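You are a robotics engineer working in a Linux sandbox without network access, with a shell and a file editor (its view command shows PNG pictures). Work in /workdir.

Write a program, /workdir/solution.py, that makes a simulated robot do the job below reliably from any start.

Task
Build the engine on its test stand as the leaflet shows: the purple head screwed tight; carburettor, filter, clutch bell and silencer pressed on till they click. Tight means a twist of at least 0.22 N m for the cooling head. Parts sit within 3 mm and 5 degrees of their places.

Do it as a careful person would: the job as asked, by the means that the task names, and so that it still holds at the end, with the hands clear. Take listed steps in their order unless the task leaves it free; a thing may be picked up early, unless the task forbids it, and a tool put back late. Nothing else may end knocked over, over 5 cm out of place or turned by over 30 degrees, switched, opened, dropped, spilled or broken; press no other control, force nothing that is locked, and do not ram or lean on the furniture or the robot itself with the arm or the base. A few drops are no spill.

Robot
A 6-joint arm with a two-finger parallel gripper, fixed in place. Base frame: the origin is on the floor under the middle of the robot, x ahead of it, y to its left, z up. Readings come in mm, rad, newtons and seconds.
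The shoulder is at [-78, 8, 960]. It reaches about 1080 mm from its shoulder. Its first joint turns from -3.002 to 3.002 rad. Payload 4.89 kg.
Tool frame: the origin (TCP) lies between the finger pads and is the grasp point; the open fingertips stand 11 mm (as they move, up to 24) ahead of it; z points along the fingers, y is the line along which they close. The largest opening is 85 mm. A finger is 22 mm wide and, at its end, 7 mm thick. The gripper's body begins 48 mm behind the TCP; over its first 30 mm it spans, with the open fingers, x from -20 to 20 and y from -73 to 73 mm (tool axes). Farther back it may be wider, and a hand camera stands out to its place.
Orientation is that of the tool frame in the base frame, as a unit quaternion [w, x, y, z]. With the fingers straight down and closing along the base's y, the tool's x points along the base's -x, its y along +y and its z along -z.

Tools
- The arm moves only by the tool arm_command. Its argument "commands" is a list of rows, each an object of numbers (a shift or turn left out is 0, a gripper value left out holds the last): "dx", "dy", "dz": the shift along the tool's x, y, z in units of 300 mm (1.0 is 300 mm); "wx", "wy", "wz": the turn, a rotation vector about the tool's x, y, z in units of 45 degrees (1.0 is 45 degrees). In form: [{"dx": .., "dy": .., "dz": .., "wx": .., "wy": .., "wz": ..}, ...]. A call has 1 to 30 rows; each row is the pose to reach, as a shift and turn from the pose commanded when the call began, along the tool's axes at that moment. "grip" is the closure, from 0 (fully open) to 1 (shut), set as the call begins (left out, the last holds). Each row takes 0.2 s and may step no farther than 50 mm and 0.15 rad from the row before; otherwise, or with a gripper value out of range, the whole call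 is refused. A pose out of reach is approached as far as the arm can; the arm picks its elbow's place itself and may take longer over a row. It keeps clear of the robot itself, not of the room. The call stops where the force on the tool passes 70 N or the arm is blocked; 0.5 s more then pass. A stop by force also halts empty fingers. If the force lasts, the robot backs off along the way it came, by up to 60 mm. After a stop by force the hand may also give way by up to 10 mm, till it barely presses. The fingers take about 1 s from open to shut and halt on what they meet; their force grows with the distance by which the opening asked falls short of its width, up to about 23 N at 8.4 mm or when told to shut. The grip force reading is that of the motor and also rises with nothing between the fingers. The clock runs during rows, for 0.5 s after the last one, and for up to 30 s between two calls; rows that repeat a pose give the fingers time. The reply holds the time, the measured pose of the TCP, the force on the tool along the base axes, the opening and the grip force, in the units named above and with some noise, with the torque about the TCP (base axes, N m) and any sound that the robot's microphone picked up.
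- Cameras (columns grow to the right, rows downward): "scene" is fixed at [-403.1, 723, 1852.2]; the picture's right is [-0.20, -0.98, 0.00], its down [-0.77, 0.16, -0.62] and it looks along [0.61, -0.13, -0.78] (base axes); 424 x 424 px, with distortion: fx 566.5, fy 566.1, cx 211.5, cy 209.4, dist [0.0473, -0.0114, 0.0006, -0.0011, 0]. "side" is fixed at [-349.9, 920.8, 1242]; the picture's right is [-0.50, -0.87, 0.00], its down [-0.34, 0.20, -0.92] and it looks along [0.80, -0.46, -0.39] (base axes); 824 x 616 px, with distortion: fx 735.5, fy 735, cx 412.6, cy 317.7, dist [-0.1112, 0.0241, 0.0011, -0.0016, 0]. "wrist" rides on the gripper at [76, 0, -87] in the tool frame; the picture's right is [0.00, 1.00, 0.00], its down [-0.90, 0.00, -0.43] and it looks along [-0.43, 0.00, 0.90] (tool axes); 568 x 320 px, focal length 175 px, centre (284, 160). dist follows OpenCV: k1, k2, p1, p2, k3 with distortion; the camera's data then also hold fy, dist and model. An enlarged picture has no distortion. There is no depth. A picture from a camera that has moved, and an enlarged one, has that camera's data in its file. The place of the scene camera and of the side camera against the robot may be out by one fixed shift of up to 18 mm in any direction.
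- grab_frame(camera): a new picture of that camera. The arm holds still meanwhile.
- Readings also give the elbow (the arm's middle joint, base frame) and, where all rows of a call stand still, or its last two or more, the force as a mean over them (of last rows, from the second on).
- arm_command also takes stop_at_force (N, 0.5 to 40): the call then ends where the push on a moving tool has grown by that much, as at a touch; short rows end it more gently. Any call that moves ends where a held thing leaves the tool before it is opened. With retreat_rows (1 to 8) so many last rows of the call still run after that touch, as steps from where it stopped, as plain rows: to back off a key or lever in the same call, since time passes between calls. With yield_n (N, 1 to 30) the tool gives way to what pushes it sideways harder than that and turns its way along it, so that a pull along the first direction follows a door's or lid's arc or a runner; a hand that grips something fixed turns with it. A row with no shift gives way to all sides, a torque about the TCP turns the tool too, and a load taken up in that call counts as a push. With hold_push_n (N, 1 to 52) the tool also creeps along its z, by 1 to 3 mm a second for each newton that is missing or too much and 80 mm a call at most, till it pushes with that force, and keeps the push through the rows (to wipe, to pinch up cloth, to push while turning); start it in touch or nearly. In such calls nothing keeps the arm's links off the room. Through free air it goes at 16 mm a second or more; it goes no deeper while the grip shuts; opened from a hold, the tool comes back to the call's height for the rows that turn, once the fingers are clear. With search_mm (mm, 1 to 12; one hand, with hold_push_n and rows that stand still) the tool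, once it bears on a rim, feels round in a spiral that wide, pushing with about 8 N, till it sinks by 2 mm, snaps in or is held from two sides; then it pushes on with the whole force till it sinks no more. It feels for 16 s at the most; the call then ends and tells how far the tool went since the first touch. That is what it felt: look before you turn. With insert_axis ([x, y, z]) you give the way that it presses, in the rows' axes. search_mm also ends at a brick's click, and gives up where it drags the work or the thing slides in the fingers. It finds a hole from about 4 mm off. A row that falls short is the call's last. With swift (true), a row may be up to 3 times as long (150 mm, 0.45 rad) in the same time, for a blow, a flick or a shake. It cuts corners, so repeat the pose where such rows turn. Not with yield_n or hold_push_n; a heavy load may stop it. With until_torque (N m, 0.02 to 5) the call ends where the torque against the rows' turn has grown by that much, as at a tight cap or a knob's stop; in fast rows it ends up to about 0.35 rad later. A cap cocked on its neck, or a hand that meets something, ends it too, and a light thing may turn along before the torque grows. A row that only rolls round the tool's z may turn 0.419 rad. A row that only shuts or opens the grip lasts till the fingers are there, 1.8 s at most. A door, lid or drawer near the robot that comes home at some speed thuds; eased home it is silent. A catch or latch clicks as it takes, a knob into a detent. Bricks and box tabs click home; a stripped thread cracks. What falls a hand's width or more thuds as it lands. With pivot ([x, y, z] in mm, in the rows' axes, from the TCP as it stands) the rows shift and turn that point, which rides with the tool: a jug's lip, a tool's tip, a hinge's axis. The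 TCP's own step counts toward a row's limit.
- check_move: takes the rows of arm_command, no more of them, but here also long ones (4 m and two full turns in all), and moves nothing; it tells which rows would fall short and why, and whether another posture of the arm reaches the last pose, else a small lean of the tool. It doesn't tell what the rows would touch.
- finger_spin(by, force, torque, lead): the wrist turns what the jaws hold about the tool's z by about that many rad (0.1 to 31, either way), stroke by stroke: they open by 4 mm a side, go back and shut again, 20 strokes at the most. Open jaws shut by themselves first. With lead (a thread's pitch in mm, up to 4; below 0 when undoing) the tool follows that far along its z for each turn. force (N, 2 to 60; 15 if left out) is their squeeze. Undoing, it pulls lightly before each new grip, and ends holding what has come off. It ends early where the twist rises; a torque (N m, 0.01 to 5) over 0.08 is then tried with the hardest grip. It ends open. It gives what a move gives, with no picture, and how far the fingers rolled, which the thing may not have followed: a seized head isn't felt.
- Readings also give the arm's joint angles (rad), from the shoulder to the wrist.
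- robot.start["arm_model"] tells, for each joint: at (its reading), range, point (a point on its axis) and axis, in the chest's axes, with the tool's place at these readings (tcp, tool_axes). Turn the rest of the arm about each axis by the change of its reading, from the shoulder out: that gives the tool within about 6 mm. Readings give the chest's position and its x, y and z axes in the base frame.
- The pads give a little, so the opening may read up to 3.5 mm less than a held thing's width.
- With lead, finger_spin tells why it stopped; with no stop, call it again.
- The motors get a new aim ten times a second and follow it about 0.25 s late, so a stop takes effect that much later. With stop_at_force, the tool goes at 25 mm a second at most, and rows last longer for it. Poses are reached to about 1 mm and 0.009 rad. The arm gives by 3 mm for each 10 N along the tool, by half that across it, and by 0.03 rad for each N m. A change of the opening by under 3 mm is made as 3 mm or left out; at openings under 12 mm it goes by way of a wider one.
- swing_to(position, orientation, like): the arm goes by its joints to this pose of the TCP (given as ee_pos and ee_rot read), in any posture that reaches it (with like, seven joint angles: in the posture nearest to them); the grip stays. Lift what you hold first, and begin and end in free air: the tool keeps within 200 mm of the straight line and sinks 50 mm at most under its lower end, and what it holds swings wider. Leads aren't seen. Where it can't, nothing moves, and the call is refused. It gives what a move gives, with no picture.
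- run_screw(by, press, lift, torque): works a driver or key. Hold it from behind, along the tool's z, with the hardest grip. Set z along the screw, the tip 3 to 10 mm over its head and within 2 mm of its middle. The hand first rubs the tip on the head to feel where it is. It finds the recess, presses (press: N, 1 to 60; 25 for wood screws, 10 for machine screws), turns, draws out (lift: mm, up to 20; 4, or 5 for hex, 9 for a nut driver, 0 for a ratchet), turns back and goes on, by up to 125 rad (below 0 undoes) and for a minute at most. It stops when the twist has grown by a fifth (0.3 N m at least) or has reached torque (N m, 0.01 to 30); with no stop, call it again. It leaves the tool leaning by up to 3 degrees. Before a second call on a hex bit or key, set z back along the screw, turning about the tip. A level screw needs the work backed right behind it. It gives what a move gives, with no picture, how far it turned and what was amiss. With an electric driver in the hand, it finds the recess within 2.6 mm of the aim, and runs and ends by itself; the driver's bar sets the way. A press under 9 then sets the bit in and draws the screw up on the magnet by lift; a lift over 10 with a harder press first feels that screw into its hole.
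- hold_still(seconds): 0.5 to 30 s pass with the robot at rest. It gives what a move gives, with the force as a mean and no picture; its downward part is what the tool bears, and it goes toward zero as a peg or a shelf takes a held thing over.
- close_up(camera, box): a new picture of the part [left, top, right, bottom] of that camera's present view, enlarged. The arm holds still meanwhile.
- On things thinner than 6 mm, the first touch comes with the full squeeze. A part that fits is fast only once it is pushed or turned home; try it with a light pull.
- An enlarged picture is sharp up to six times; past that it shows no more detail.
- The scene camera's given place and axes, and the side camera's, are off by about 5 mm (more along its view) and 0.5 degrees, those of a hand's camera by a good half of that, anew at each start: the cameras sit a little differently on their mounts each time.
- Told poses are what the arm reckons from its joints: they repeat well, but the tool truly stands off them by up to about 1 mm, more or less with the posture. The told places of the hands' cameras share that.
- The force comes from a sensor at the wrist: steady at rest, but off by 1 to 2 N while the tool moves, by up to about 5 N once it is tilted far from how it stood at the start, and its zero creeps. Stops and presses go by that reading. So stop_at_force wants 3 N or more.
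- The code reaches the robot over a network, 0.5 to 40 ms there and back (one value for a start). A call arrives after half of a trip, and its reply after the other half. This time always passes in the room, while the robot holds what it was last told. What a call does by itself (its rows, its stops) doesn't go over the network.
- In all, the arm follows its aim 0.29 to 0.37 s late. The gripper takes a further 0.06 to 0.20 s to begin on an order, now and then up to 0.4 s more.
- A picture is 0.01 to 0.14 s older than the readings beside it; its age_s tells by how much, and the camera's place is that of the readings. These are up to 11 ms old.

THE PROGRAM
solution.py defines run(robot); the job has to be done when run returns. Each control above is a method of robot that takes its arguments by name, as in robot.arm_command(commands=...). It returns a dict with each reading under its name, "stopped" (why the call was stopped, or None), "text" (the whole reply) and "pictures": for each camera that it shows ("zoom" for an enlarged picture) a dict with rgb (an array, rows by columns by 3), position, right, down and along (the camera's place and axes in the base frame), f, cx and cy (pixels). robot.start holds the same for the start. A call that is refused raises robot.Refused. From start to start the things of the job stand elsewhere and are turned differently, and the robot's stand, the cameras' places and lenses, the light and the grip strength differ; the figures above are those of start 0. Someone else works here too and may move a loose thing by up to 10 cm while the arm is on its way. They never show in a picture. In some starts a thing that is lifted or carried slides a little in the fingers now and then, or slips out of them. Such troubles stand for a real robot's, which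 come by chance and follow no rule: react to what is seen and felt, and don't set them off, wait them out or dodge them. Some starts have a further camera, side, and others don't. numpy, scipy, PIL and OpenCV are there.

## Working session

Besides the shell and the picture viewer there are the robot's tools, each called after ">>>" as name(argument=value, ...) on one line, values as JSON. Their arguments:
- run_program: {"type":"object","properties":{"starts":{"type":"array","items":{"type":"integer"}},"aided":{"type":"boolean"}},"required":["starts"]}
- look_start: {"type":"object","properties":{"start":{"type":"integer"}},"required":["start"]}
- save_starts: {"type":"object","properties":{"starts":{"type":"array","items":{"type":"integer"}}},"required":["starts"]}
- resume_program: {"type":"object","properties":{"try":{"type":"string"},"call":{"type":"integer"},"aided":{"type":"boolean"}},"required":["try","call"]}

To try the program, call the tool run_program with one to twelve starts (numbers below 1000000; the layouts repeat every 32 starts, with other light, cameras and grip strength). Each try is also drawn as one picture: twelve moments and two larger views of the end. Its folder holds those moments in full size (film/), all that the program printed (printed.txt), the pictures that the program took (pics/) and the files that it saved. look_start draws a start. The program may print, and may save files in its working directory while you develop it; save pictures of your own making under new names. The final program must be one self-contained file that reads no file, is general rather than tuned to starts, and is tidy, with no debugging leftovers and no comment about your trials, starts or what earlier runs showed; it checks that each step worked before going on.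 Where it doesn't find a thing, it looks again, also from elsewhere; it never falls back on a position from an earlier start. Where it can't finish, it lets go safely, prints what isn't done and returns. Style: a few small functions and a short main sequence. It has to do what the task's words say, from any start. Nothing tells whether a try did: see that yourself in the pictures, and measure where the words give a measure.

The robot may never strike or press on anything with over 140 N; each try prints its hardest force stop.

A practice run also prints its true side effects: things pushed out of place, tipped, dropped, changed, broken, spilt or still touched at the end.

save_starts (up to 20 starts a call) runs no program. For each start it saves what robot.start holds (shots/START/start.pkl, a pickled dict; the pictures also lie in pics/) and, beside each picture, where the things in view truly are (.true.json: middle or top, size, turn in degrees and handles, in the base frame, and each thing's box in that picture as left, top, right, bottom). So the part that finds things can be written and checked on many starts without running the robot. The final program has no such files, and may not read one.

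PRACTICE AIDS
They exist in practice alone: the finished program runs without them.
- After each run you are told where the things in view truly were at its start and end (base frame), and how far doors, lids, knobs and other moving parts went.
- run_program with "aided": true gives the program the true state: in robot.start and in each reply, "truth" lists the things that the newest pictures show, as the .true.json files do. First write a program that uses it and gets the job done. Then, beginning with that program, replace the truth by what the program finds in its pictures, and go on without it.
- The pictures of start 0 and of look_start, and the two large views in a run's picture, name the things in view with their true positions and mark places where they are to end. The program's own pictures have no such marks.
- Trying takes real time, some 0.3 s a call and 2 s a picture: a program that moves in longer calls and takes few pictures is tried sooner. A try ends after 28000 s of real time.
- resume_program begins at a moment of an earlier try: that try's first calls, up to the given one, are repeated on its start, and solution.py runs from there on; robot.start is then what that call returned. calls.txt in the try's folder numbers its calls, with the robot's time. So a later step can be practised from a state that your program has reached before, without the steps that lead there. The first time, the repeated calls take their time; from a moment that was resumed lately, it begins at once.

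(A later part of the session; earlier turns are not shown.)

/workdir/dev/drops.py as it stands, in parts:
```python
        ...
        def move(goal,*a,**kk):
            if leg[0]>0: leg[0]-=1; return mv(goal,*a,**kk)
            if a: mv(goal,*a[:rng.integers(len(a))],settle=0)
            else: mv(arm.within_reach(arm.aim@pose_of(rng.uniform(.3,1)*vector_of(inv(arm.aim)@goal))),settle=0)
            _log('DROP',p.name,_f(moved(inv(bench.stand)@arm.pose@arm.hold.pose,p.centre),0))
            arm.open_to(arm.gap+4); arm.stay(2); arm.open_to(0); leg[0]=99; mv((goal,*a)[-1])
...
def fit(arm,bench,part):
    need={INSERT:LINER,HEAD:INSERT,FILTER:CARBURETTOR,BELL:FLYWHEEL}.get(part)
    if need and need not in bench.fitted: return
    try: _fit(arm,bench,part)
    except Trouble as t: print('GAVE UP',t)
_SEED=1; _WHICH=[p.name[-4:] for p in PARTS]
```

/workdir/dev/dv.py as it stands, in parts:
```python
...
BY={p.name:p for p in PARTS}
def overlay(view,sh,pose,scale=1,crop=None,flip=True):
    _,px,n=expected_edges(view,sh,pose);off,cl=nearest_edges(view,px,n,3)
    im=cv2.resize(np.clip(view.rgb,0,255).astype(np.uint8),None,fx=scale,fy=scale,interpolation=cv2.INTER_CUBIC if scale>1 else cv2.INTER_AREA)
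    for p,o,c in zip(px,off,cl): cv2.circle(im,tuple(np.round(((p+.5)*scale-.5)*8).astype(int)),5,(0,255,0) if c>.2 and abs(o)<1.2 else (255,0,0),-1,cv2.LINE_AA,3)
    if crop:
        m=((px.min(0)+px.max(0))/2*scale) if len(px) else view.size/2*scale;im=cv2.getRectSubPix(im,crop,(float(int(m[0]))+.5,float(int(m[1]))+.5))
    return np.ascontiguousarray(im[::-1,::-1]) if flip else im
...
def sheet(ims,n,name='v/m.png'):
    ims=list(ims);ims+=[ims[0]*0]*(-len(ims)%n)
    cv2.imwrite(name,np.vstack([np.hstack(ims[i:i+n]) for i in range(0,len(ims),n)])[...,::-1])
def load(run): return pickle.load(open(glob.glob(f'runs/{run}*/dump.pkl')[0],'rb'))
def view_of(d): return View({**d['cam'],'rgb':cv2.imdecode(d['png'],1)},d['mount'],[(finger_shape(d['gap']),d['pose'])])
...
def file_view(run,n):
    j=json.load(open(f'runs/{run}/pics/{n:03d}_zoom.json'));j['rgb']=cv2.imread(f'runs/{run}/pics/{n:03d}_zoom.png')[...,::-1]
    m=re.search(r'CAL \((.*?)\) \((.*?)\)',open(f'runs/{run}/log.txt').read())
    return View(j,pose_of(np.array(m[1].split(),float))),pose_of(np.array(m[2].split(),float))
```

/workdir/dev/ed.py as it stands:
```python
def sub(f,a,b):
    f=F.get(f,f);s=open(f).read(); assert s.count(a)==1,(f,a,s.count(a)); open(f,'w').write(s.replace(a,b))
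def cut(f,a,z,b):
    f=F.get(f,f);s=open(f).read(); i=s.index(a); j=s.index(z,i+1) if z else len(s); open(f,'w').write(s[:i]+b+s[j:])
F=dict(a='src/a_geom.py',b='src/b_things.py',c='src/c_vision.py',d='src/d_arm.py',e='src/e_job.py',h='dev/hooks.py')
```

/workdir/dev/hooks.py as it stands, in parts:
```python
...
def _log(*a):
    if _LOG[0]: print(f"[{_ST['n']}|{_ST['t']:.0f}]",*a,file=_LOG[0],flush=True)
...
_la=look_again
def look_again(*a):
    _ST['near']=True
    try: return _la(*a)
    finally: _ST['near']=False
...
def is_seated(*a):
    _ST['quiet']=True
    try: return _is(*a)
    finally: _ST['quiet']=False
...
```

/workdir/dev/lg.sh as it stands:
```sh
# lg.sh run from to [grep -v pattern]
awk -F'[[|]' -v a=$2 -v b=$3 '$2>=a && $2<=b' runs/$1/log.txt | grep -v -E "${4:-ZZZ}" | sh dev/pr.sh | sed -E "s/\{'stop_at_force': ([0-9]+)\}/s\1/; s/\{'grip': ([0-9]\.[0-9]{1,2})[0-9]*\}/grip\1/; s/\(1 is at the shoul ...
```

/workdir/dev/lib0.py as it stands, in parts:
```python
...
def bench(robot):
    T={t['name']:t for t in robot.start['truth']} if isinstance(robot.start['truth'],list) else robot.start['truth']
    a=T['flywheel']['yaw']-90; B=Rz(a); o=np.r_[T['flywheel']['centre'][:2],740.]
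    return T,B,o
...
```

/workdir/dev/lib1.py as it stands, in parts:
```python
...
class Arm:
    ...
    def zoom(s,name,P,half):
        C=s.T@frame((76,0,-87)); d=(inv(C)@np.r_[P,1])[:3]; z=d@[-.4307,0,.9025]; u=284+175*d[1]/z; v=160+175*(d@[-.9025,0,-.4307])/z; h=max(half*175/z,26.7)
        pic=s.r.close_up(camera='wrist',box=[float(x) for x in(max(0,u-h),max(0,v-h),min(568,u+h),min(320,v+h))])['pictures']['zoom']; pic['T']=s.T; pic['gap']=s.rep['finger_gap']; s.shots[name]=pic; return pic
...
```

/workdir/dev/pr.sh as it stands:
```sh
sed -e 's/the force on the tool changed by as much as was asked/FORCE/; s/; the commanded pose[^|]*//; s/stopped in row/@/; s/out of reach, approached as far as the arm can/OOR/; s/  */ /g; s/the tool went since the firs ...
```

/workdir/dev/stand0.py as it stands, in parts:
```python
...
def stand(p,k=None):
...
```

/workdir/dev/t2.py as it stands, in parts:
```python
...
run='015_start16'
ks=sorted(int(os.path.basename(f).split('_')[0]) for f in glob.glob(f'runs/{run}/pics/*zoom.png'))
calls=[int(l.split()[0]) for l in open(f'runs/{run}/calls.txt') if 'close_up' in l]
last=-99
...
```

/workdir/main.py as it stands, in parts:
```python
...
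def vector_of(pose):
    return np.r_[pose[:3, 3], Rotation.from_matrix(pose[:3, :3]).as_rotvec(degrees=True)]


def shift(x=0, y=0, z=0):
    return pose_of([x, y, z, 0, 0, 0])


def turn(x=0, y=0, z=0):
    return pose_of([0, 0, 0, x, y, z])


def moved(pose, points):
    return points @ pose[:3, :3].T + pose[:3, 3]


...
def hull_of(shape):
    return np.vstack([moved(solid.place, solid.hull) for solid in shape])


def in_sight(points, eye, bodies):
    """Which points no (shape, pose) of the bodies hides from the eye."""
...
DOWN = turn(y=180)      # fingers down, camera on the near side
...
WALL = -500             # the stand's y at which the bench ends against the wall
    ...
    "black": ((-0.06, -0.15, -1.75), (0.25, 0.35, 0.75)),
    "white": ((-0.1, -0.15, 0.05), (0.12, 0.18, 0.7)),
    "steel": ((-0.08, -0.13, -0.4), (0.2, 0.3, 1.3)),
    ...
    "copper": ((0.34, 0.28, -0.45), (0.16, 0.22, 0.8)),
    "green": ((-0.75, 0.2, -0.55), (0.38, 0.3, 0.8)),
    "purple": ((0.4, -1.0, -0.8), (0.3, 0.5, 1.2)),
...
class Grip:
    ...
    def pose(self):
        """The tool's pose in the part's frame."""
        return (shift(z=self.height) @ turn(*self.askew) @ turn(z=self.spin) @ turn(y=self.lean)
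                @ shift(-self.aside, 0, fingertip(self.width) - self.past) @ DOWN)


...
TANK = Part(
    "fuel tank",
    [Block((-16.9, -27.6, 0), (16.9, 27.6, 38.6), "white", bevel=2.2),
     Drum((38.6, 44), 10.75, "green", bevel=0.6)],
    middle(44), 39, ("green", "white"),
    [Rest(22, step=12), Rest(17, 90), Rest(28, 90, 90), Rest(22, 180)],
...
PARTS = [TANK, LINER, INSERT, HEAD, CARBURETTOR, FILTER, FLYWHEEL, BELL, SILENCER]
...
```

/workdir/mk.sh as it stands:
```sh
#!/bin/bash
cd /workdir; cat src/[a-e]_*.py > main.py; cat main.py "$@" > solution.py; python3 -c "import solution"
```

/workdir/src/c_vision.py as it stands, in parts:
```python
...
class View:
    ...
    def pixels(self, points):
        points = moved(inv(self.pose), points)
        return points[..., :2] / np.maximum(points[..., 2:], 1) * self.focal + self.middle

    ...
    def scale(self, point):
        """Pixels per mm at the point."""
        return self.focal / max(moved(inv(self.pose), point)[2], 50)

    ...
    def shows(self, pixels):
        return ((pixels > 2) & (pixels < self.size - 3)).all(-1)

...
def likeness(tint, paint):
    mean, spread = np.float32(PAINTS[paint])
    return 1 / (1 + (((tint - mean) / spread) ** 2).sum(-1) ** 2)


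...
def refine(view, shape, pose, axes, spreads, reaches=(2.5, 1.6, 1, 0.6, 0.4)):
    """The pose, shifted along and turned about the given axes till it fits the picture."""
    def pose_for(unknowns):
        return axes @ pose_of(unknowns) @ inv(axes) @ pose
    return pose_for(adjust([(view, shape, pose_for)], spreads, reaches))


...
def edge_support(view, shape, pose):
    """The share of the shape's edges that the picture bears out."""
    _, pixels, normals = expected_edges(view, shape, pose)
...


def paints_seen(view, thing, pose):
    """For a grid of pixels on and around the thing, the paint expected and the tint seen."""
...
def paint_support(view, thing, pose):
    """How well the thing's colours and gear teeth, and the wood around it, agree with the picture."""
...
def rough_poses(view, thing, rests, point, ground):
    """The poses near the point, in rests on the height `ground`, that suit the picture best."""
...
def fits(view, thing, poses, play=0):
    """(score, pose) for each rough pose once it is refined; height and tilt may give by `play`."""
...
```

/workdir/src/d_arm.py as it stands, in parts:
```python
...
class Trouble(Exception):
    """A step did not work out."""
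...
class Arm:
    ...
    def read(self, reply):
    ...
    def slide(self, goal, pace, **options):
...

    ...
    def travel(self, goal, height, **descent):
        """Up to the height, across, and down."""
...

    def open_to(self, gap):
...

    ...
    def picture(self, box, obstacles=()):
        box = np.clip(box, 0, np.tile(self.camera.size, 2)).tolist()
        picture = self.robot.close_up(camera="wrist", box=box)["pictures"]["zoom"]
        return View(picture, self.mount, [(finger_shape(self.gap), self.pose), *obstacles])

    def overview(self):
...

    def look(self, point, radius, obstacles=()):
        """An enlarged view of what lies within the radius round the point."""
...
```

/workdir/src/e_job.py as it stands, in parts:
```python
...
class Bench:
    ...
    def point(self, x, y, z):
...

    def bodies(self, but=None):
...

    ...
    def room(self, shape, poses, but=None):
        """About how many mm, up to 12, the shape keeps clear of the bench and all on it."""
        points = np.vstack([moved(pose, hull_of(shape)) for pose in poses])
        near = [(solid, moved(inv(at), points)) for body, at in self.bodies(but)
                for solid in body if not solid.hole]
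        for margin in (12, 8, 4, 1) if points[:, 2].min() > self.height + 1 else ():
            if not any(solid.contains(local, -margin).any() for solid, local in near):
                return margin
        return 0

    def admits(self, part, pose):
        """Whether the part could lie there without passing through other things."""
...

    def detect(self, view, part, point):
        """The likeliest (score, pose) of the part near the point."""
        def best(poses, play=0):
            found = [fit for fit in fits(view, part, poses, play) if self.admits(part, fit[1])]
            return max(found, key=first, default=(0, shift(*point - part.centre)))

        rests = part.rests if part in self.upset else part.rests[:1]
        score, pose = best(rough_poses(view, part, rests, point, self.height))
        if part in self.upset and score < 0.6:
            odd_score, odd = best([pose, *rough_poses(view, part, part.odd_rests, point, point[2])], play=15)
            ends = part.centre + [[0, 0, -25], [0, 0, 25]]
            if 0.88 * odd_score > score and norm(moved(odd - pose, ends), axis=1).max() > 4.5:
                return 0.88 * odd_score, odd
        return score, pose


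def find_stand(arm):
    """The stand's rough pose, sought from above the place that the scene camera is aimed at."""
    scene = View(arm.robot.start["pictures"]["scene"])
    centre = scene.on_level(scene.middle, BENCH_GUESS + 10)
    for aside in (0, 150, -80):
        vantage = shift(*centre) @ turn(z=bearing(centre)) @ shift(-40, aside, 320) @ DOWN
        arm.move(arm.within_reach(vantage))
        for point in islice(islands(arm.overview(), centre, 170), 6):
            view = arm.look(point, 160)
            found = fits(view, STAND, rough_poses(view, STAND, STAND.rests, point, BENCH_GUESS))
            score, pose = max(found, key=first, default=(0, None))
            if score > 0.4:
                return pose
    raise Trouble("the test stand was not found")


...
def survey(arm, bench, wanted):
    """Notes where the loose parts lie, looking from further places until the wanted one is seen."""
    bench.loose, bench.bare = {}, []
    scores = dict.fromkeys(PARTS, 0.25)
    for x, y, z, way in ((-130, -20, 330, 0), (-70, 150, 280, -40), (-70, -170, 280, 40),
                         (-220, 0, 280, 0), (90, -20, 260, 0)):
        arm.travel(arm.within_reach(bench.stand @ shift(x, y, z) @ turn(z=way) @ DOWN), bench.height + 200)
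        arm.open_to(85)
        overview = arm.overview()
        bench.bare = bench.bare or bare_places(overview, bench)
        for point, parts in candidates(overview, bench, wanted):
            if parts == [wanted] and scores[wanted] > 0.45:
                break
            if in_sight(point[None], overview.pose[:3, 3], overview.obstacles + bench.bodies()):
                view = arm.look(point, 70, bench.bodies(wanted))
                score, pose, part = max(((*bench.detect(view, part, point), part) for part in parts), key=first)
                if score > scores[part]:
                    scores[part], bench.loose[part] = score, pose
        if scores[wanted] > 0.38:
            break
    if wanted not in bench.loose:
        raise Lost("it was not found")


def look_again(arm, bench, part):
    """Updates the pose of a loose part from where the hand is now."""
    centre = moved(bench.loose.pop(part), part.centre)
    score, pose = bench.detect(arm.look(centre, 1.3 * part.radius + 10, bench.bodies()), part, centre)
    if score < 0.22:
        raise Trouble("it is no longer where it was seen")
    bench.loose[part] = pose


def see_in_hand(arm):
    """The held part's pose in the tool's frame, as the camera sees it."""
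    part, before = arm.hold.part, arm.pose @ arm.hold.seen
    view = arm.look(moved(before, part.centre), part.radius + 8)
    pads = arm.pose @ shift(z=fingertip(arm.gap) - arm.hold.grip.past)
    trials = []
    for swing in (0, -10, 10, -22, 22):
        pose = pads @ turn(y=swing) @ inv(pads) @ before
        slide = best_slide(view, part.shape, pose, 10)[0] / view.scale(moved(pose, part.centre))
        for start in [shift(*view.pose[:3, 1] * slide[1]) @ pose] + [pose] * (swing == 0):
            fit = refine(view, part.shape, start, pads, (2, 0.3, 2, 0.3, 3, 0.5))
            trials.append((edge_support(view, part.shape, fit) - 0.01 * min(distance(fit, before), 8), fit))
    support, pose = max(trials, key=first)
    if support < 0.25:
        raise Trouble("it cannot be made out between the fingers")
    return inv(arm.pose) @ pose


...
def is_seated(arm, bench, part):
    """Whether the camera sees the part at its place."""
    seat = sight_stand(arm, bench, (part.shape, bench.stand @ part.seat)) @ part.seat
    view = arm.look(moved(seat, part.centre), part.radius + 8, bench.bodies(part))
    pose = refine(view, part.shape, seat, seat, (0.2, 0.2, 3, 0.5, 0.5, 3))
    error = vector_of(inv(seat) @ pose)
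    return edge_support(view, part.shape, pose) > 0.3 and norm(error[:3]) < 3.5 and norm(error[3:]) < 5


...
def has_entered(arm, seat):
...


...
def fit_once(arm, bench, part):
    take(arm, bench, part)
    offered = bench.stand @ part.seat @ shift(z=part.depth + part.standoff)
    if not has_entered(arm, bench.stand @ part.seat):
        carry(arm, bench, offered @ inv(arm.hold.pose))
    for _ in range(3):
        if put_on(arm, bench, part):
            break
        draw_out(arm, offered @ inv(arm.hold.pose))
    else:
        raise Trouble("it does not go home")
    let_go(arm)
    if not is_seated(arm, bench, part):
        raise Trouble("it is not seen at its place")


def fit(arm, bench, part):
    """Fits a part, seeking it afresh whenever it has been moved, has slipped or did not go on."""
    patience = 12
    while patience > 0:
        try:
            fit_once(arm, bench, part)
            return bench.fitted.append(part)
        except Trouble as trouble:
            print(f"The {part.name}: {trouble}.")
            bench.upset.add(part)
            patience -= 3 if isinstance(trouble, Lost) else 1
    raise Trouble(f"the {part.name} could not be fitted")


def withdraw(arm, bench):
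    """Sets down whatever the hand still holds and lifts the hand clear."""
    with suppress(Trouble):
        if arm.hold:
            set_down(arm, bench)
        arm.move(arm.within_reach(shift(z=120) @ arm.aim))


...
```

```bash
cd /workdir && N=60 sh dev/lg.sh 017_start43 17 100 "grip0.0|^\S+    \. "; tail -1 runs/017_start43/log.txt; cat dev/dd.py
```

```text
[19|72] CAL (0.43 -1.39 -2.51 -0.00 -0.17 0.11) (597.8 653.6 739.3 -0.0 0.0 45.0) rough off (1.2 -0.4 0.7 0.0 -0.0 0.1) (0.86 0.87 0.93 0.85 0.81 0.82)
[25|92] detect1 cooling head 0.69 (78.5 64.2 24.3) ax (0.00 0.00 1.00) yaw 90.0 true (0.1 0.5 0.4)
[26|92] detect1 flywheel 0.86 (-80.0 -196.0 22.6) ax (-0.70 0.71 -0.00) yaw 44.8 true (0.1 0.5 1.1)
[27|92] detect1 fuel tank 0.59 (49.3 -296.2 22.0) ax (0.00 0.00 1.00) yaw -21.5 true (0.8 0.8 0.7)
[28|92] detect1 air filter 0.79 (86.5 -154.7 17.7) ax (0.00 -0.00 1.00) yaw 90.0 true (-0.4 0.6 1.0)
[30|92] detect1 glow plug insert 0.56 (-236.9 206.4 10.5) ax (-0.00 0.00 1.00) yaw 90.0 true (0.6 -0.7 1.2)
[32|92] detect1 cylinder liner 0.64 (-89.0 77.0 15.3) ax (0.00 0.00 1.00) yaw 90.0 true (-0.4 -0.0 0.4)
[33|92] detect1 clutch bell 0.64 (14.7 -201.0 19.8) ax (0.70 -0.71 0.00) yaw -135.4 true (-0.4 1.0 0.9)
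[34|92] detect1 carburettor 0.73 (-234.8 -192.2 17.7) ax (-0.00 0.00 1.00) yaw 153.7 true (0.1 0.4 1.0)
[34|92] detect1 clutch bell 0.30 (-231.8 -186.3 19.8) ax (0.52 0.85 -0.00) yaw -31.5 true (184.1 165.1 0.9)
[38|92] detect1 silencer 0.65 (-20.0 231.8 16.7) ax (-0.71 0.71 0.00) yaw 45.0 true (-0.6 0.8 1.0)
[39|92] detect1 cooling head 0.33 (78.6 64.2 24.3) ax (0.00 0.00 1.00) yaw 90.0 true (0.1 0.5 0.4)
[39|92] detect1 silencer 0.25 (161.2 24.6 16.7) ax (0.97 -0.26 -0.00) yaw -104.8 true (-275.3 18.9 1.0)
[43|92] detect1 cooling head 0.33 (78.6 64.2 24.3) ax (-0.00 0.00 1.00) yaw 90.0 true (0.1 0.5 0.4)
[47|181] MOVED fuel tank (843 480 762) (930 494 762)
[48|181] SAY The fuel tank: it is no longer where it was seen.
[54|191] detect1 cooling head 0.66 (78.5 63.9 24.3) ax (0.00 0.00 1.00) yaw 90.0 true (-0.0 0.7 0.4)
[54|191] detect1 silencer 0.26 (150.0 58.6 16.7) ax (-0.70 0.71 0.00) yaw 44.5 true (-243.3 2.9 1.0)
[55|191] detect1 flywheel 0.85 (-80.0 -196.1 22.6) ax (0.71 -0.71 0.00) yaw -135.0 true (-0.1 0.6 1.1)
[56|191] detect2 fuel tank 0.60 (120.8 -348.2 22.0) ax (-0.00 0.00 1.00) yaw -19.3 true (0.5 1.0 0.7)
[57|191] detect1 air filter 0.80 (86.4 -154.9 17.7) ax (-0.00 -0.00 1.00) yaw 90.0 true (-0.5 0.8 1.0)
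[59|191] detect1 glow plug insert 0.56 (-236.9 206.0 10.5) ax (-0.00 0.00 1.00) yaw 90.0 true (0.4 -0.5 1.2)
[61|191] detect2 fuel tank 0.21 (-66.8 54.1 18.4) ax (0.66 0.66 0.37) yaw 74.8 true (417.6 -150.5 4.3)
[61|191] detect1 cylinder liner 0.64 (-89.1 76.7 15.3) ax (0.00 0.00 1.00) yaw 90.0 true (-0.5 0.2 0.4)
[62|191] detect1 carburettor 0.74 (-234.8 -192.4 17.7) ax (-0.00 -0.00 1.00) yaw 153.9 true (-0.1 0.6 1.0)
[62|191] detect1 clutch bell 0.31 (-231.8 -186.6 19.8) ax (0.53 0.85 -0.00) yaw -31.8 true (184.0 165.3 0.9)
[63|191] detect1 clutch bell 0.63 (14.6 -201.2 19.8) ax (0.70 -0.71 0.00) yaw -135.4 true (-0.5 1.3 0.9)
[67|191] detect2 fuel tank 0.25 (154.4 35.4 19.0) ax (-0.40 0.86 -0.30) yaw 8.2 true (248.1 -293.8 3.7)
[67|191] detect1 cooling head 0.34 (78.5 63.9 24.3) ax (0.00 0.00 1.00) yaw 90.0 true (-0.0 0.7 0.4)
[67|191] detect1 silencer 0.24 (164.7 23.2 16.7) ax (0.96 -0.28 -0.00) yaw -106.2 true (-278.8 17.5 1.0)
[68|191] detect2 fuel tank 0.23 (-20.9 229.3 22.0) ax (-0.00 -0.00 -1.00) yaw 135.0 true (509.3 -306.8 0.7)
[68|191] detect1 silencer 0.66 (-20.1 231.5 16.7) ax (-0.71 0.71 0.00) yaw 45.0 true (-0.8 1.1 1.0)
[69|191] detect2 fuel tank 0.32 (-298.4 -196.6 25.7) ax (-0.07 -0.15 -0.99) yaw -135.3 true (403.9 190.5 -3.0)
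[72|191] detect1 cooling head 0.33 (78.5 63.9 24.3) ax (-0.00 0.00 1.00) yaw 90.0 true (-0.0 0.7 0.4)
[73|191] detect2 fuel tank 0.27 (-287.7 -1.0 39.0) ax (-0.22 -0.16 -0.96) yaw -45.5 true (534.8 44.7 -16.3)
[74|191] detect2 fuel tank 0.20 (15.1 -480.0 17.4) ax (-0.48 0.48 -0.74) yaw -83.8 true (-18.1 169.0 5.3)
[79|576] detect2 fuel tank 0.28 (121.1 -348.1 22.0) ax (0.00 -0.00 1.00) yaw -19.6 true (0.3 0.7 0.7)
[81|601] PICK fuel tank gap 34.0 post (7 -42) other spin 90 lean -35 roll -0
[86|615] ! arm 22 s4 (384.5 543.1 777.3) F (-1.4 -0.1 3.1) g 34.0 30.3 @ 17: FORCE
[93|628] detect2 fuel tank 0.53 (-219.7 80.3 22.0) ax (-0.00 -0.00 1.00) yaw -94.4 true (0.3 1.1 0.7)
[96|653] HOLD0 fuel tank (0.1 0.1 0.6 0.1 -0.1 -0.1) 0.66 gap 34.0 true (-1.1 0.5 -0.7)
[96|653] PICK fuel tank gap 34.0 post (283 38) fit spin 90 lean 0 roll 0
[324|1226] END real 1352 cpu 675
from dv import *
# run:part:from:to ...
ims=[]
for a in sys.argv[1:]:
    run,part,lo,hi=a.split(':')
    for d in load(run):
        if part in d['part'] and int(lo)<=d['n']<=int(hi) and d['kind']!='seated' and d['part'] in BY:
            p=d['pose']@d['res'] if d['kind']=='hold' else d['res'][1]
            if p is None: p=shift(*d['point'])
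            ims.append(label(overlay(view_of(d),BY[d['part']].shape,p,.8,(280,250)),f"{run[4:]} {d['n']} {d['kind'][0]} {d['part'][-5:]} "+(f"{d['res'][0]:.2f}" if d['kind']=='detect' else '')))
sheet(ims[:20],min(len(ims),5))
```

```bash
cd /workdir && export OMP_NUM_THREADS=1 && python3 - <<'E'
import sys;sys.path.insert(0,'dev')
from dv import *
ims=[]
for d in load('017_start43'):
    if d['kind']=='detect' and d['part']=='fuel tank' and d['n'] in(27,56,79,93):
        v=view_of(d);p=d['res'][1]
        paints,tints,shown=paints_seen(v,TANK,p)
        print(d['n'],round(edge_support(v,TANK.shape,p),2),round(paint_support(v,TANK,p),2),{n:(np.median(tints[paints==n],0).round(2).tolist(),round(float(likeness(tints,n)[paints==n].mean()),2)) for n in set(paints.ravel()) if n!='any'})
        ims.append(overlay(v,TANK.shape,p,1))
sheet(ims,2,'v/t3.png')
E
```

```text
27 0.71 0.84 {np.str_('green'): ([-0.8600000143051147, 0.2199999988079071, -0.23000000417232513], 0.87), np.str_('wood'): ([-0.0, -0.0, 0.009999999776482582], 0.97), np.str_('white'): ([-0.05999999865889549, -0.05000000074505806, -0.03999999910593033], 0.67)}
56 0.72 0.83 {np.str_('green'): ([-0.8500000238418579, 0.2199999988079071, -0.23999999463558197], 0.92), np.str_('wood'): ([-0.0, 0.0, -0.009999999776482582], 0.97), np.str_('white'): ([-0.03999999910593033, -0.03999999910593033, -0.07999999821186066], 0.7)}
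79 0.51 0.55 {np.str_('green'): ([-0.5, 0.14000000059604645, -0.9900000095367432], 0.53), np.str_('wood'): ([-0.0, 0.0, -0.23000000417232513], 0.76), np.str_('white'): ([-0.029999999329447746, -0.029999999329447746, -0.6499999761581421], 0.33)}
93 0.81 0.66 {np.str_('green'): ([-0.5899999737739563, 0.25999999046325684, -1.2699999809265137], 0.45), np.str_('wood'): ([-0.0, -0.0, -0.11999999731779099], 0.93), np.str_('white'): ([-0.05999999865889549, -0.05999999865889549, -0.1599999964237213], 0.65)}
```

View /workdir/v/t3.png

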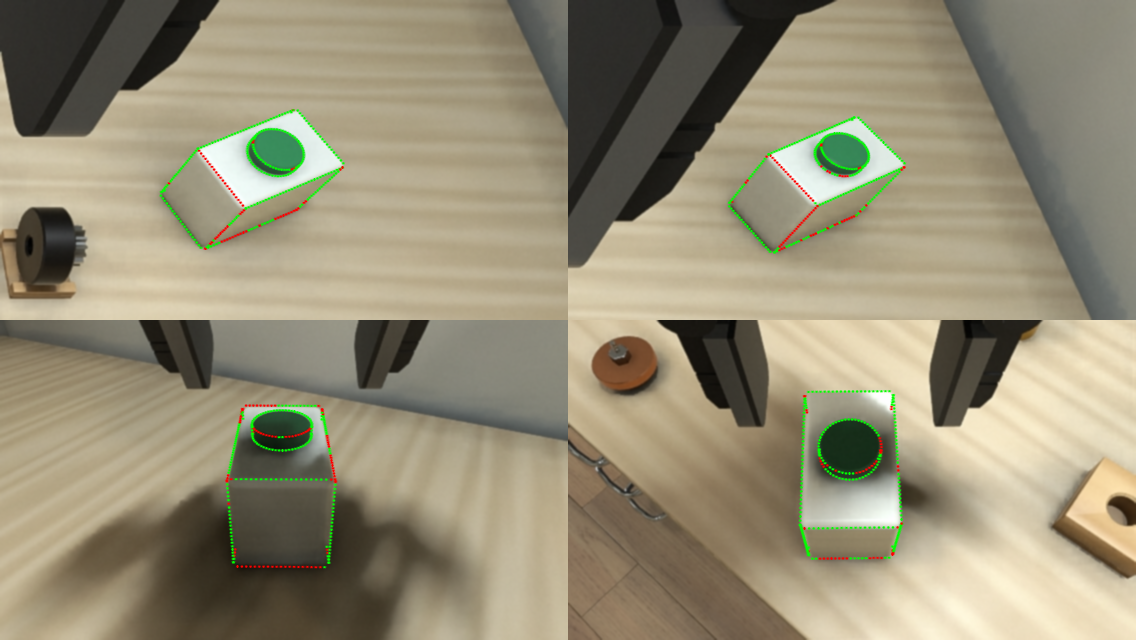

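```bash
cd /workdir && export OMP_NUM_THREADS=1 && cat > dev/pv.py <<'E'
# pv.py run t0 t1 : the close-ups between two robot times
import cv2,numpy as np,glob,os,sys
run=sys.argv[1]
ks=sorted(int(os.path.basename(f).split('_')[0]) for f in glob.glob(f'runs/{run}/pics/*zoom.png'))
calls=[(int(l.split()[0]),float(l.split()[1])) for l in open(f'runs/{run}/calls.txt') if 'close_up' in l]
ims=[]
for (c,t),k in zip(calls,ks):
    if float(sys.argv[2])<=t<=float(sys.argv[3]):
        im=cv2.resize(cv2.imread(f'runs/{run}/pics/{k:03d}_zoom.png'),(355,200),interpolation=cv2.INTER_AREA);cv2.putText(im,f'c{c} t{t:.0f} p{k}',(5,16),0,.5,(0,0,255),1,cv2.LINE_AA);ims.append(im)
print(len(ims));ims=ims[:16];ims+=[ims[0]*0]*(-len(ims)%4)
cv2.imwrite('v/pv.png',np.vstack([np.hstack(ims[i:i+4]) for i in range(0,len(ims),4)]))
E
python3 dev/pv.py 016_start43 105 400
```

```text
29
```

View /workdir/v/pv.png

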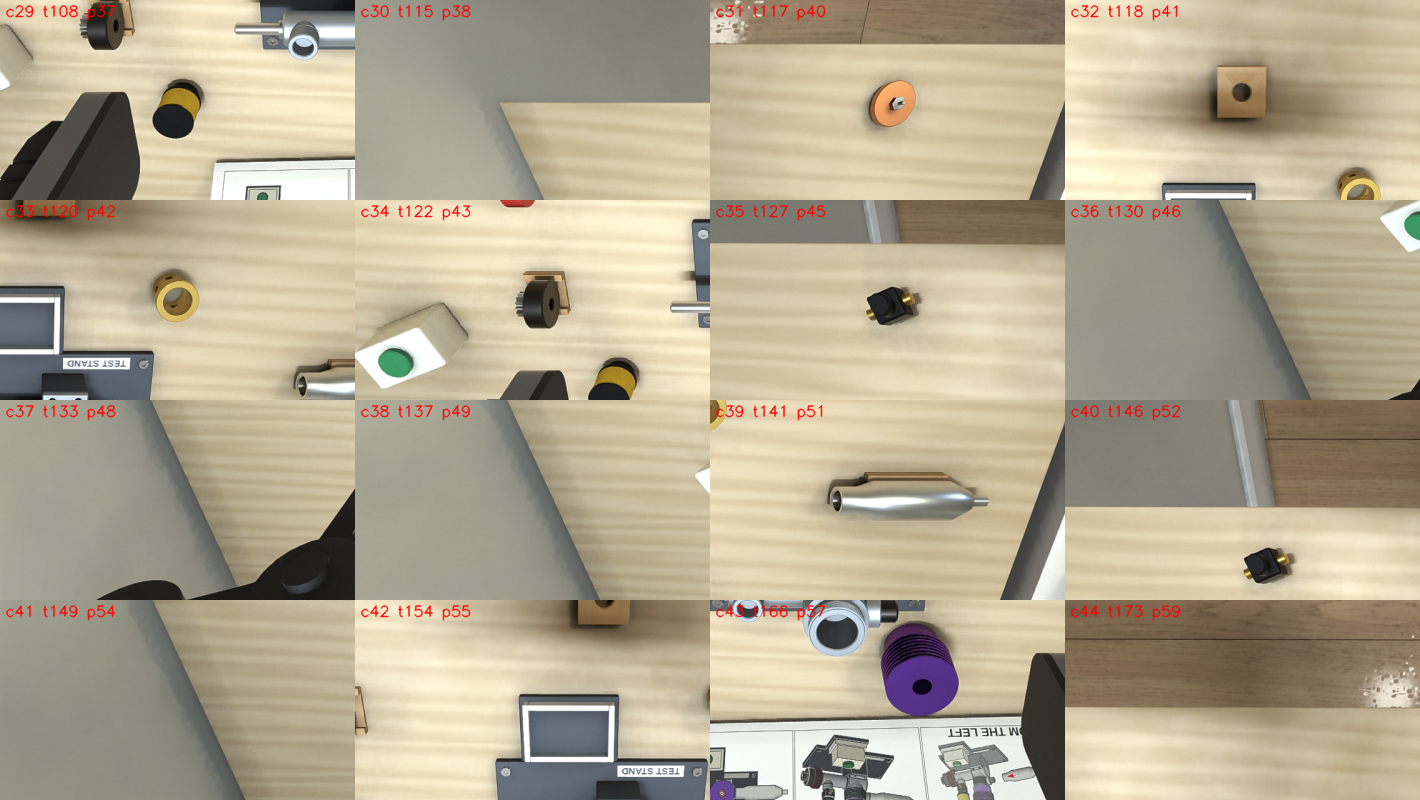

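```bash
cd /workdir && export OMP_NUM_THREADS=1 && python3 dev/pv.py 016_start43 190 400
```

```text
11
```

View /workdir/v/pv.png

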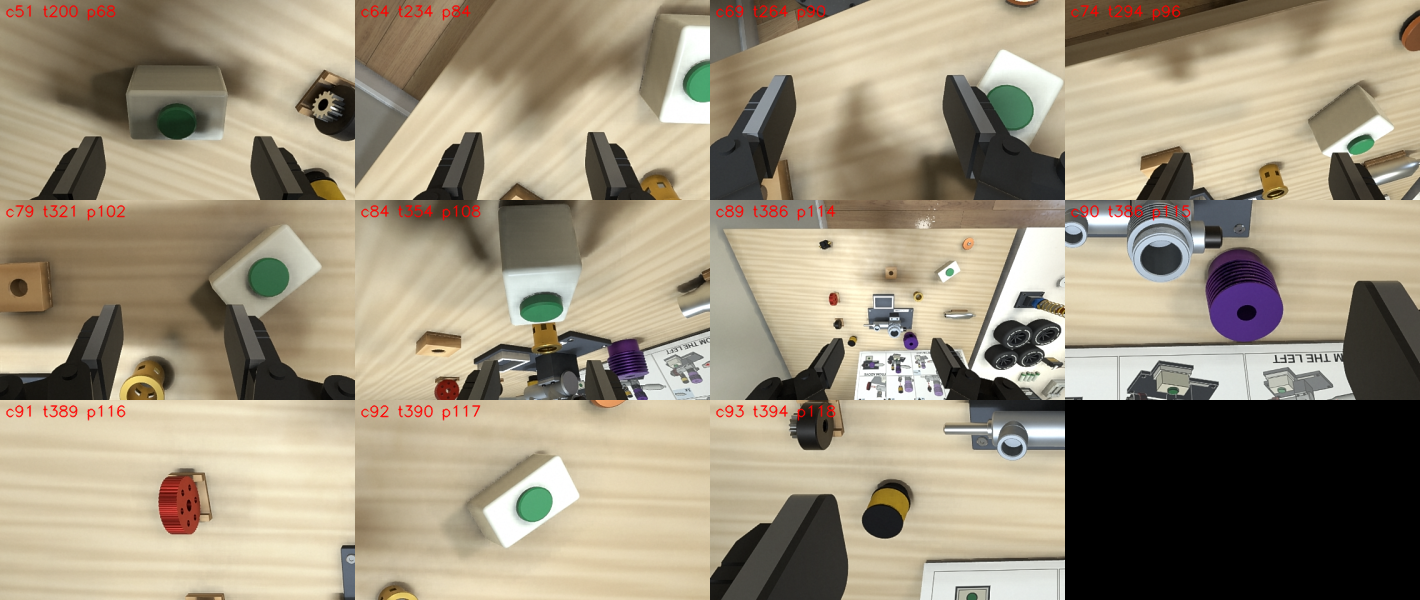

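```bash
cd /workdir && export OMP_NUM_THREADS=1 && cat > dev/t4.py <<'E'
from dv import *
from collections import defaultdict
T=defaultdict(list);F=defaultdict(list)
for run in sorted(sum((glob.glob(f'runs/{a}_*') for a in sys.argv[1:]),[])):
    for d in load(run[5:]+'/'[:0]):
        if d['kind']!='detect' or not d.get('near') or not d.get('true'): continue
        P=BY[d['part']];c=moved(d['res'][1],P.centre);err=norm(c-d['true']['centre'])
        odd=not any(abs(c[2]-d['stand'][2,3]-r.height)<.05 for r in P.rests)
        (T if err<6 else F)[P.name].append(f"{d['res'][0]:.2f}"+'o'*odd+(f"({run[5:8]}/{run[14:]}:{d['n']} {err:.0f})" if err>=6 and d['res'][0]>.2 else ''))
for P in PARTS: print(P.name,len(T[P.name]),'true low',*sorted(T[P.name])[:7],'| false',*sorted(F[P.name])[::-1][:7])
E
python3 dev/t4.py 014 015 017
```

```text
fuel tank 12 true low 0.28 0.53 0.55 0.61 0.62 0.64 0.67 | false 0.07
cylinder liner 23 true low 0.56 0.57 0.58 0.65 0.68 0.69 0.71 | false
glow plug insert 22 true low 0.38 0.43 0.44 0.46 0.46 0.52 0.53 | false
cooling head 14 true low 0.46 0.61 0.67 0.70 0.73 0.73 0.74 | false
carburettor 11 true low 0.57 0.59 0.60 0.61 0.62 0.64 0.65 | false
air filter 14 true low 0.43 0.53o 0.60 0.60 0.61 0.64 0.64 | false 0.54(015/26:570 1263) 0.53o(015/13:457 942)
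flywheel 16 true low 0.54 0.71 0.72 0.75 0.76 0.76 0.76 | false 0.00o
clutch bell 44 true low 0.00o 0.00o 0.00o 0.00o 0.00o 0.00o 0.46 | false
silencer 9 true low 0.53 0.57 0.58 0.59 0.60 0.61 0.62 | false
```

```bash
cd /workdir && export OMP_NUM_THREADS=1 && python3 dev/dd.py 015_start16:bell:573:604 015_start16:bell:730:730 015_start16:bell:787:787 015_start16:bell:816:816  015_start16:bell:939:939 && cp v/m.png v/m2.png
```

```text
(no output)
```

View /workdir/v/m2.png

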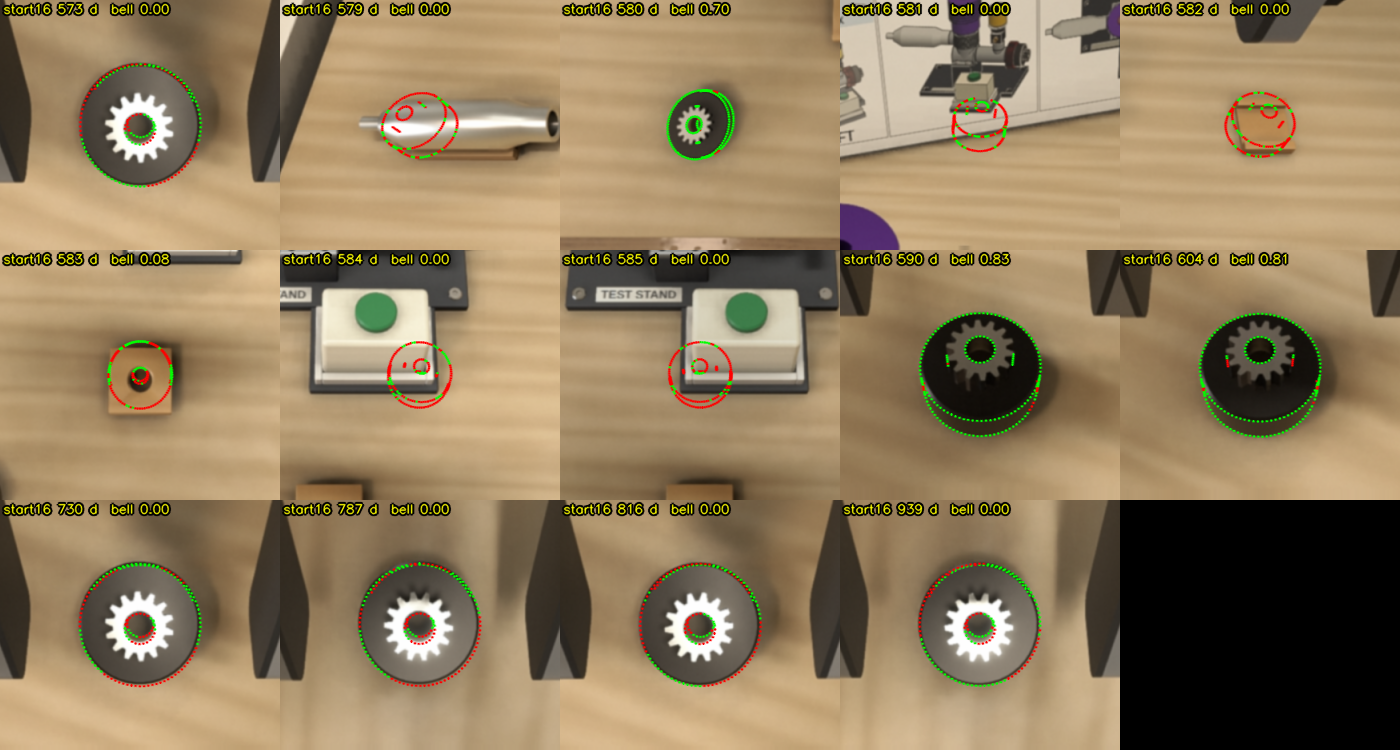

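```bash
cd /workdir && export OMP_NUM_THREADS=1 && cat > dev/t2.py <<'E'
from dv import *
import os
run=sys.argv[1]
ks=sorted(int(os.path.basename(f).split('_')[0]) for f in glob.glob(f'runs/{run}/pics/*zoom.png'))
calls=[int(l.split()[0]) for l in open(f'runs/{run}/calls.txt') if 'close_up' in l]
last=-99
for c,k in zip(calls,ks):
    if c<int(sys.argv[2]) or c-last<12: continue
    v,S=file_view(run,k);seat=S@TANK.seat;px=v.pixels(moved(seat,hull_of(TANK.shape)))
    if v.shows(px).mean()<.9 or v.scale(seat[:3,3])<1.2: continue
    p=refine(v,TANK.shape,seat,seat,(0.2, 0.2, 3, 0.5, 0.5, 3))
    e=edge_support(v,TANK.shape,p)
    print(c,vector_of(inv(seat)@p).round(1),round(e,2),moved(inv(S),v.pose[:3,3]).round());last=c
E
python3 dev/t2.py 015_start16 85| head -30; python3 dev/t2.py 015_start20 130| head -14; grep -h SEATED runs/01[4-7]*/log.txt | awk '{for(i=1;i<=NF;i++) if($i=="true") print $3,$(i-1)}' | sort | awk '{a[$1]=a[$1]" "$2} END{for(k in a) print k,a[k]}'
```

```text
90 [-0.2 -0.1 -0.3  0.3 -0.7 -0.3] 0.79 [-143.  -36.  183.]
119 [-0.1  0.1 -0.3  0.   0.1  0.1] 0.77 [-205.  -21.  418.]
263 [ 0.   0.2  0.7 -0.4  0.1  0.1] 0.33 [-205.  -22.  419.]
294 [-0.1  0.2 -0.6 -0.6 -0.   0.2] 0.41 [-205.  -22.  419.]
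409 [-0.  -0.   2.4  0.  -0.  -2.1] 0.3 [   2. -130.  226.]
500 [-0.2 -0.1  2.6  0.3 -0.1 -0.2] 0.39 [   1. -129.  239.]
525 [ 0.   0.  -0.5 -0.   0.  -0.9] 0.17 [   0. -230.  110.]
553 [-0.1  0.2 -3.5 -0.6 -0.   1. ] 0.36 [-204.  -21.  419.]
584 [-0.   0.2  0.3 -0.5  0.1  0.3] 0.36 [-205.  -21.  419.]
711 [-0.   0.2 -0.2 -0.4  0.1 -0.1] 0.39 [-205.  -21.  419.]
950 [ 0.   0.2  0.9 -0.4  0.1  0.3] 0.36 [-205.  -21.  419.]
1003 [ 0.1  0.2  5.8 -0.4 -0.2 -0.1] 0.4 [-205.  -20.  419.]
1036 [-0.   0.   0.7 -0.1 -0.1  0.3] 0.1 [ -1. 169. 182.]
1048 [-0.   0.  -1.  -0.1 -0.2  1.2] 0.23 [ -0. 150. 223.]
187 [-0.1  0.  -2.7  0.2  0.  -0. ] 0.71 [-209.  -21.  421.]
254 [-0.  -0.1  1.8  0.1 -0.1  0.2] 0.7 [-58.  -1. 245.]
285 [-0.1 -0.  -2.9  0.2  0.   0.1] 0.71 [-208.  -19.  421.]
360 [-0.1  0.  -2.5  0.2 -0.3 -0. ] 0.62 [-209.  -21.  421.]
373 [-0.1  0.  -2.8  0.2 -0.1 -0. ] 0.68 [-209.  -21.  421.]
389 [-0.1  0.  -2.8  0.2 -0.2  0.1] 0.6 [-209.  -21.  421.]
404 [-0.1  0.  -2.6  0.2 -0.2  0.1] 0.63 [-209.  -21.  421.]
418 [-0.1 -0.  -2.9  0.1 -0.2  0.1] 0.6 [-209.  -21.  421.]
433 [-0.1  0.  -2.9  0.2 -0.2  0.1] 0.6 [-209.  -21.  421.]
457 [-0.1 -0.  -2.6  0.3 -0.3  0.1] 0.61 [-208.  -19.  421.]
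477 [-0.1 -0.  -2.6  0.4 -0.1  0.2] 0.65 [-208.  -19.  421.]
507 [-0.1 -0.  -2.5  0.3 -0.2  0.2] 0.65 [-208.  -20.  421.]
539 [ 0.  -0.  -0.4 -0.1  0.2  0.1] 0.27 [  -0. -233.  113.]
563 [-0.1 -0.1 -2.8  0.3 -0.1  0.1] 0.63 [-209.  -21.  421.]
air  0.65 0.68 0.69 0.70 0.73 0.75
fuel  0.56 0.57 0.57 0.67 0.68 0.69 0.73 0.75 0.76 0.84
glow  0.70 0.73 0.73 0.76 0.76 0.79 0.80 0.80 0.83 0.87
carburettor  0.79 0.79 0.83 0.84 0.85 0.86 0.86 0.88
flywheel  0.81 0.82 0.83 0.85 0.86 0.87 0.87
cylinder  0.79 0.83 0.88 0.90 0.90 0.91 0.91 0.93 0.93 0.94
cooling  0.82 0.83 0.83 0.86 0.86 0.87 0.88 0.88 0.88
clutch  0.93 0.94 0.95 0.95 0.97 0.97
silencer  0.72 0.72 0.73 0.74 0.75 0.75 0.77 0.78 0.87
```

```bash
cd /workdir && export OMP_NUM_THREADS=1 && python3 - <<'E'
exec(open('dev/ed.py').read())
sub('b','"white": ((-0.1, -0.15, 0.05), (0.12, 0.18, 0.7))','"white": ((-0.1, -0.15, -0.1), (0.12, 0.18, 0.9))')
sub('b','"green": ((-0.75, 0.2, -0.55), (0.38, 0.3, 0.8))','"green": ((-0.75, 0.2, -0.65), (0.38, 0.3, 0.9))')
sub('e','''        """About how many mm, up to 12, the shape keeps clear of the bench and all on it."""
        points = np.vstack([moved(pose, hull_of(shape)) for pose in poses])
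        near = [(solid, moved(inv(at), points)) for body, at in self.bodies(but)
                for solid in body if not solid.hole]
        for margin in (12, 8, 4, 1) if points[:, 2].min() > self.height + 1 else ():
''','''        """About how many mm, up to 12, the shape keeps clear of the wall, the bench and all on it."""
        points = np.vstack([moved(pose, hull_of(shape)) for pose in poses])
        near = [(solid, moved(inv(at), points)) for body, at in self.bodies(but)
                for solid in body if not solid.hole]
        _, y, z = moved(inv(self.stand), points).min(0)
        for margin in (12, 8, 4, 1) if y > WALL and z > 1 else ():
''')
cut('e','    def detect(self','def find_stand','''    def detect(self, view, part, point, thorough=True):
        """The likeliest (score, pose) of the part near the point."""
        def best(poses, play=0):
            found = [fit for fit in fits(view, part, poses, play) if self.admits(part, fit[1])]
            return max(found, key=first, default=(0, shift(*point - part.centre)))

        rests = part.rests if part in self.upset else part.rests[:1]
        score, pose = best(rough_poses(view, part, rests, point, self.height))
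        if thorough and part in self.upset and score < 0.6:
            odd_score, odd = best([pose, *rough_poses(view, part, part.odd_rests, point, point[2])], play=15)
            ends = part.centre + [[0, 0, -25], [0, 0, 25]]
            if 0.88 * odd_score > score and norm(moved(odd - pose, ends), axis=1).max() > 4.5:
                return 0.88 * odd_score, odd
        return score, pose


''')
sub('e','''            if parts == [wanted] and scores[wanted] > 0.45:
                break
            if in_sight(point[None], overview.pose[:3, 3], overview.obstacles + bench.bodies()):
                view = arm.look(point, 70, bench.bodies(wanted))
                score, pose, part = max(((*bench.detect(view, part, point), part) for part in parts), key=first)
''','''            missing = scores[wanted] < 0.5
            if parts == [wanted] and not missing:
                break
            if in_sight(point[None], overview.pose[:3, 3], overview.obstacles + bench.bodies()):
                view = arm.look(point, 70, bench.bodies(wanted))
                found = [(*bench.detect(view, part, point, missing), part) for part in parts]
                score, pose, part = max(found, key=first)
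''')
cut('e','def look_again','def see_in_hand','''def look_again(arm, bench, part):
    """Updates the pose of a loose part; if shadow or glare spoil its colours, its outline will do."""
    before = bench.loose.pop(part)
    centre = moved(before, part.centre)
    view = arm.look(centre, 1.3 * part.radius + 10, bench.bodies())
    score, pose = bench.detect(view, part, centre)
    if score < 0.38:
        _, pose = next(fits(view, part, [before]))
        if edge_support(view, part.shape, pose) < 0.4:
            raise Trouble("it is no longer where it was seen")
    bench.loose[part] = pose


''')
sub('e','edge_support(view, part.shape, pose) > 0.3 and norm','edge_support(view, part.shape, pose) > 0.45 and norm')
sub('e','    if not has_entered(arm, bench.stand @ part.seat):\n        carry','    if part is TANK or not has_entered(arm, bench.stand @ part.seat):\n        carry')
sub('e','def withdraw(','''def recheck(arm, bench, part):
    """Looks once more at a part that nothing holds down, and fits it again if it has been knocked."""
    arm.travel(bench.stand @ part.seat @ shift(-20, 0, 150) @ DOWN, bench.height + 200)
    if not is_seated(arm, bench, part):
        bench.fitted.remove(part)
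        bench.upset.add(part)
        fit(arm, bench, part)


def withdraw(''')
sub('e','''            fit(arm, bench, part)
    except (Trouble, robot''','''            fit(arm, bench, part)
        recheck(arm, bench, TANK)
    except (Trouble, robot''')
E
cat > dev/knock.py <<'E'

# ======== dev only: cock the tank before the last look
_recheck=recheck
def recheck(arm,bench,part):
    g=part.grips[1]; tool=bench.stand@part.seat@g.pose
    rng=np.random.default_rng(int(abs(arm.robot.start['pictures']['scene']['position'][0])*1000))
    arm.travel(shift(z=45)@tool,bench.height+200); arm.open_to(70); arm.move(tool,pace=10,stop_at_force=8); arm.open_to(0)
    a=[(0,-9,0,5),(8,0,0,6),(0,0,25,12),(0,-14,0,9)][rng.integers(4)]; _log('KNOCK',a)
    arm.slide(shift(z=a[3])@tool,3); arm.slide(bench.stand@part.seat@shift(z=a[3])@turn(*a[:3])@g.pose,2,stop_at_force=10); arm.open_to(80); arm.move(shift(z=70)@arm.aim)
    _recheck(arm,bench,part)
E
sed -i 's/^_SEED=1;/_SEED=2;/; s/^_RATE=.*/_RATE=[0.6,0.0]/' dev/drops.py; ./mk.sh dev/hooks.py dev/drops.py dev/knock.py
```

```text
(no output)
```

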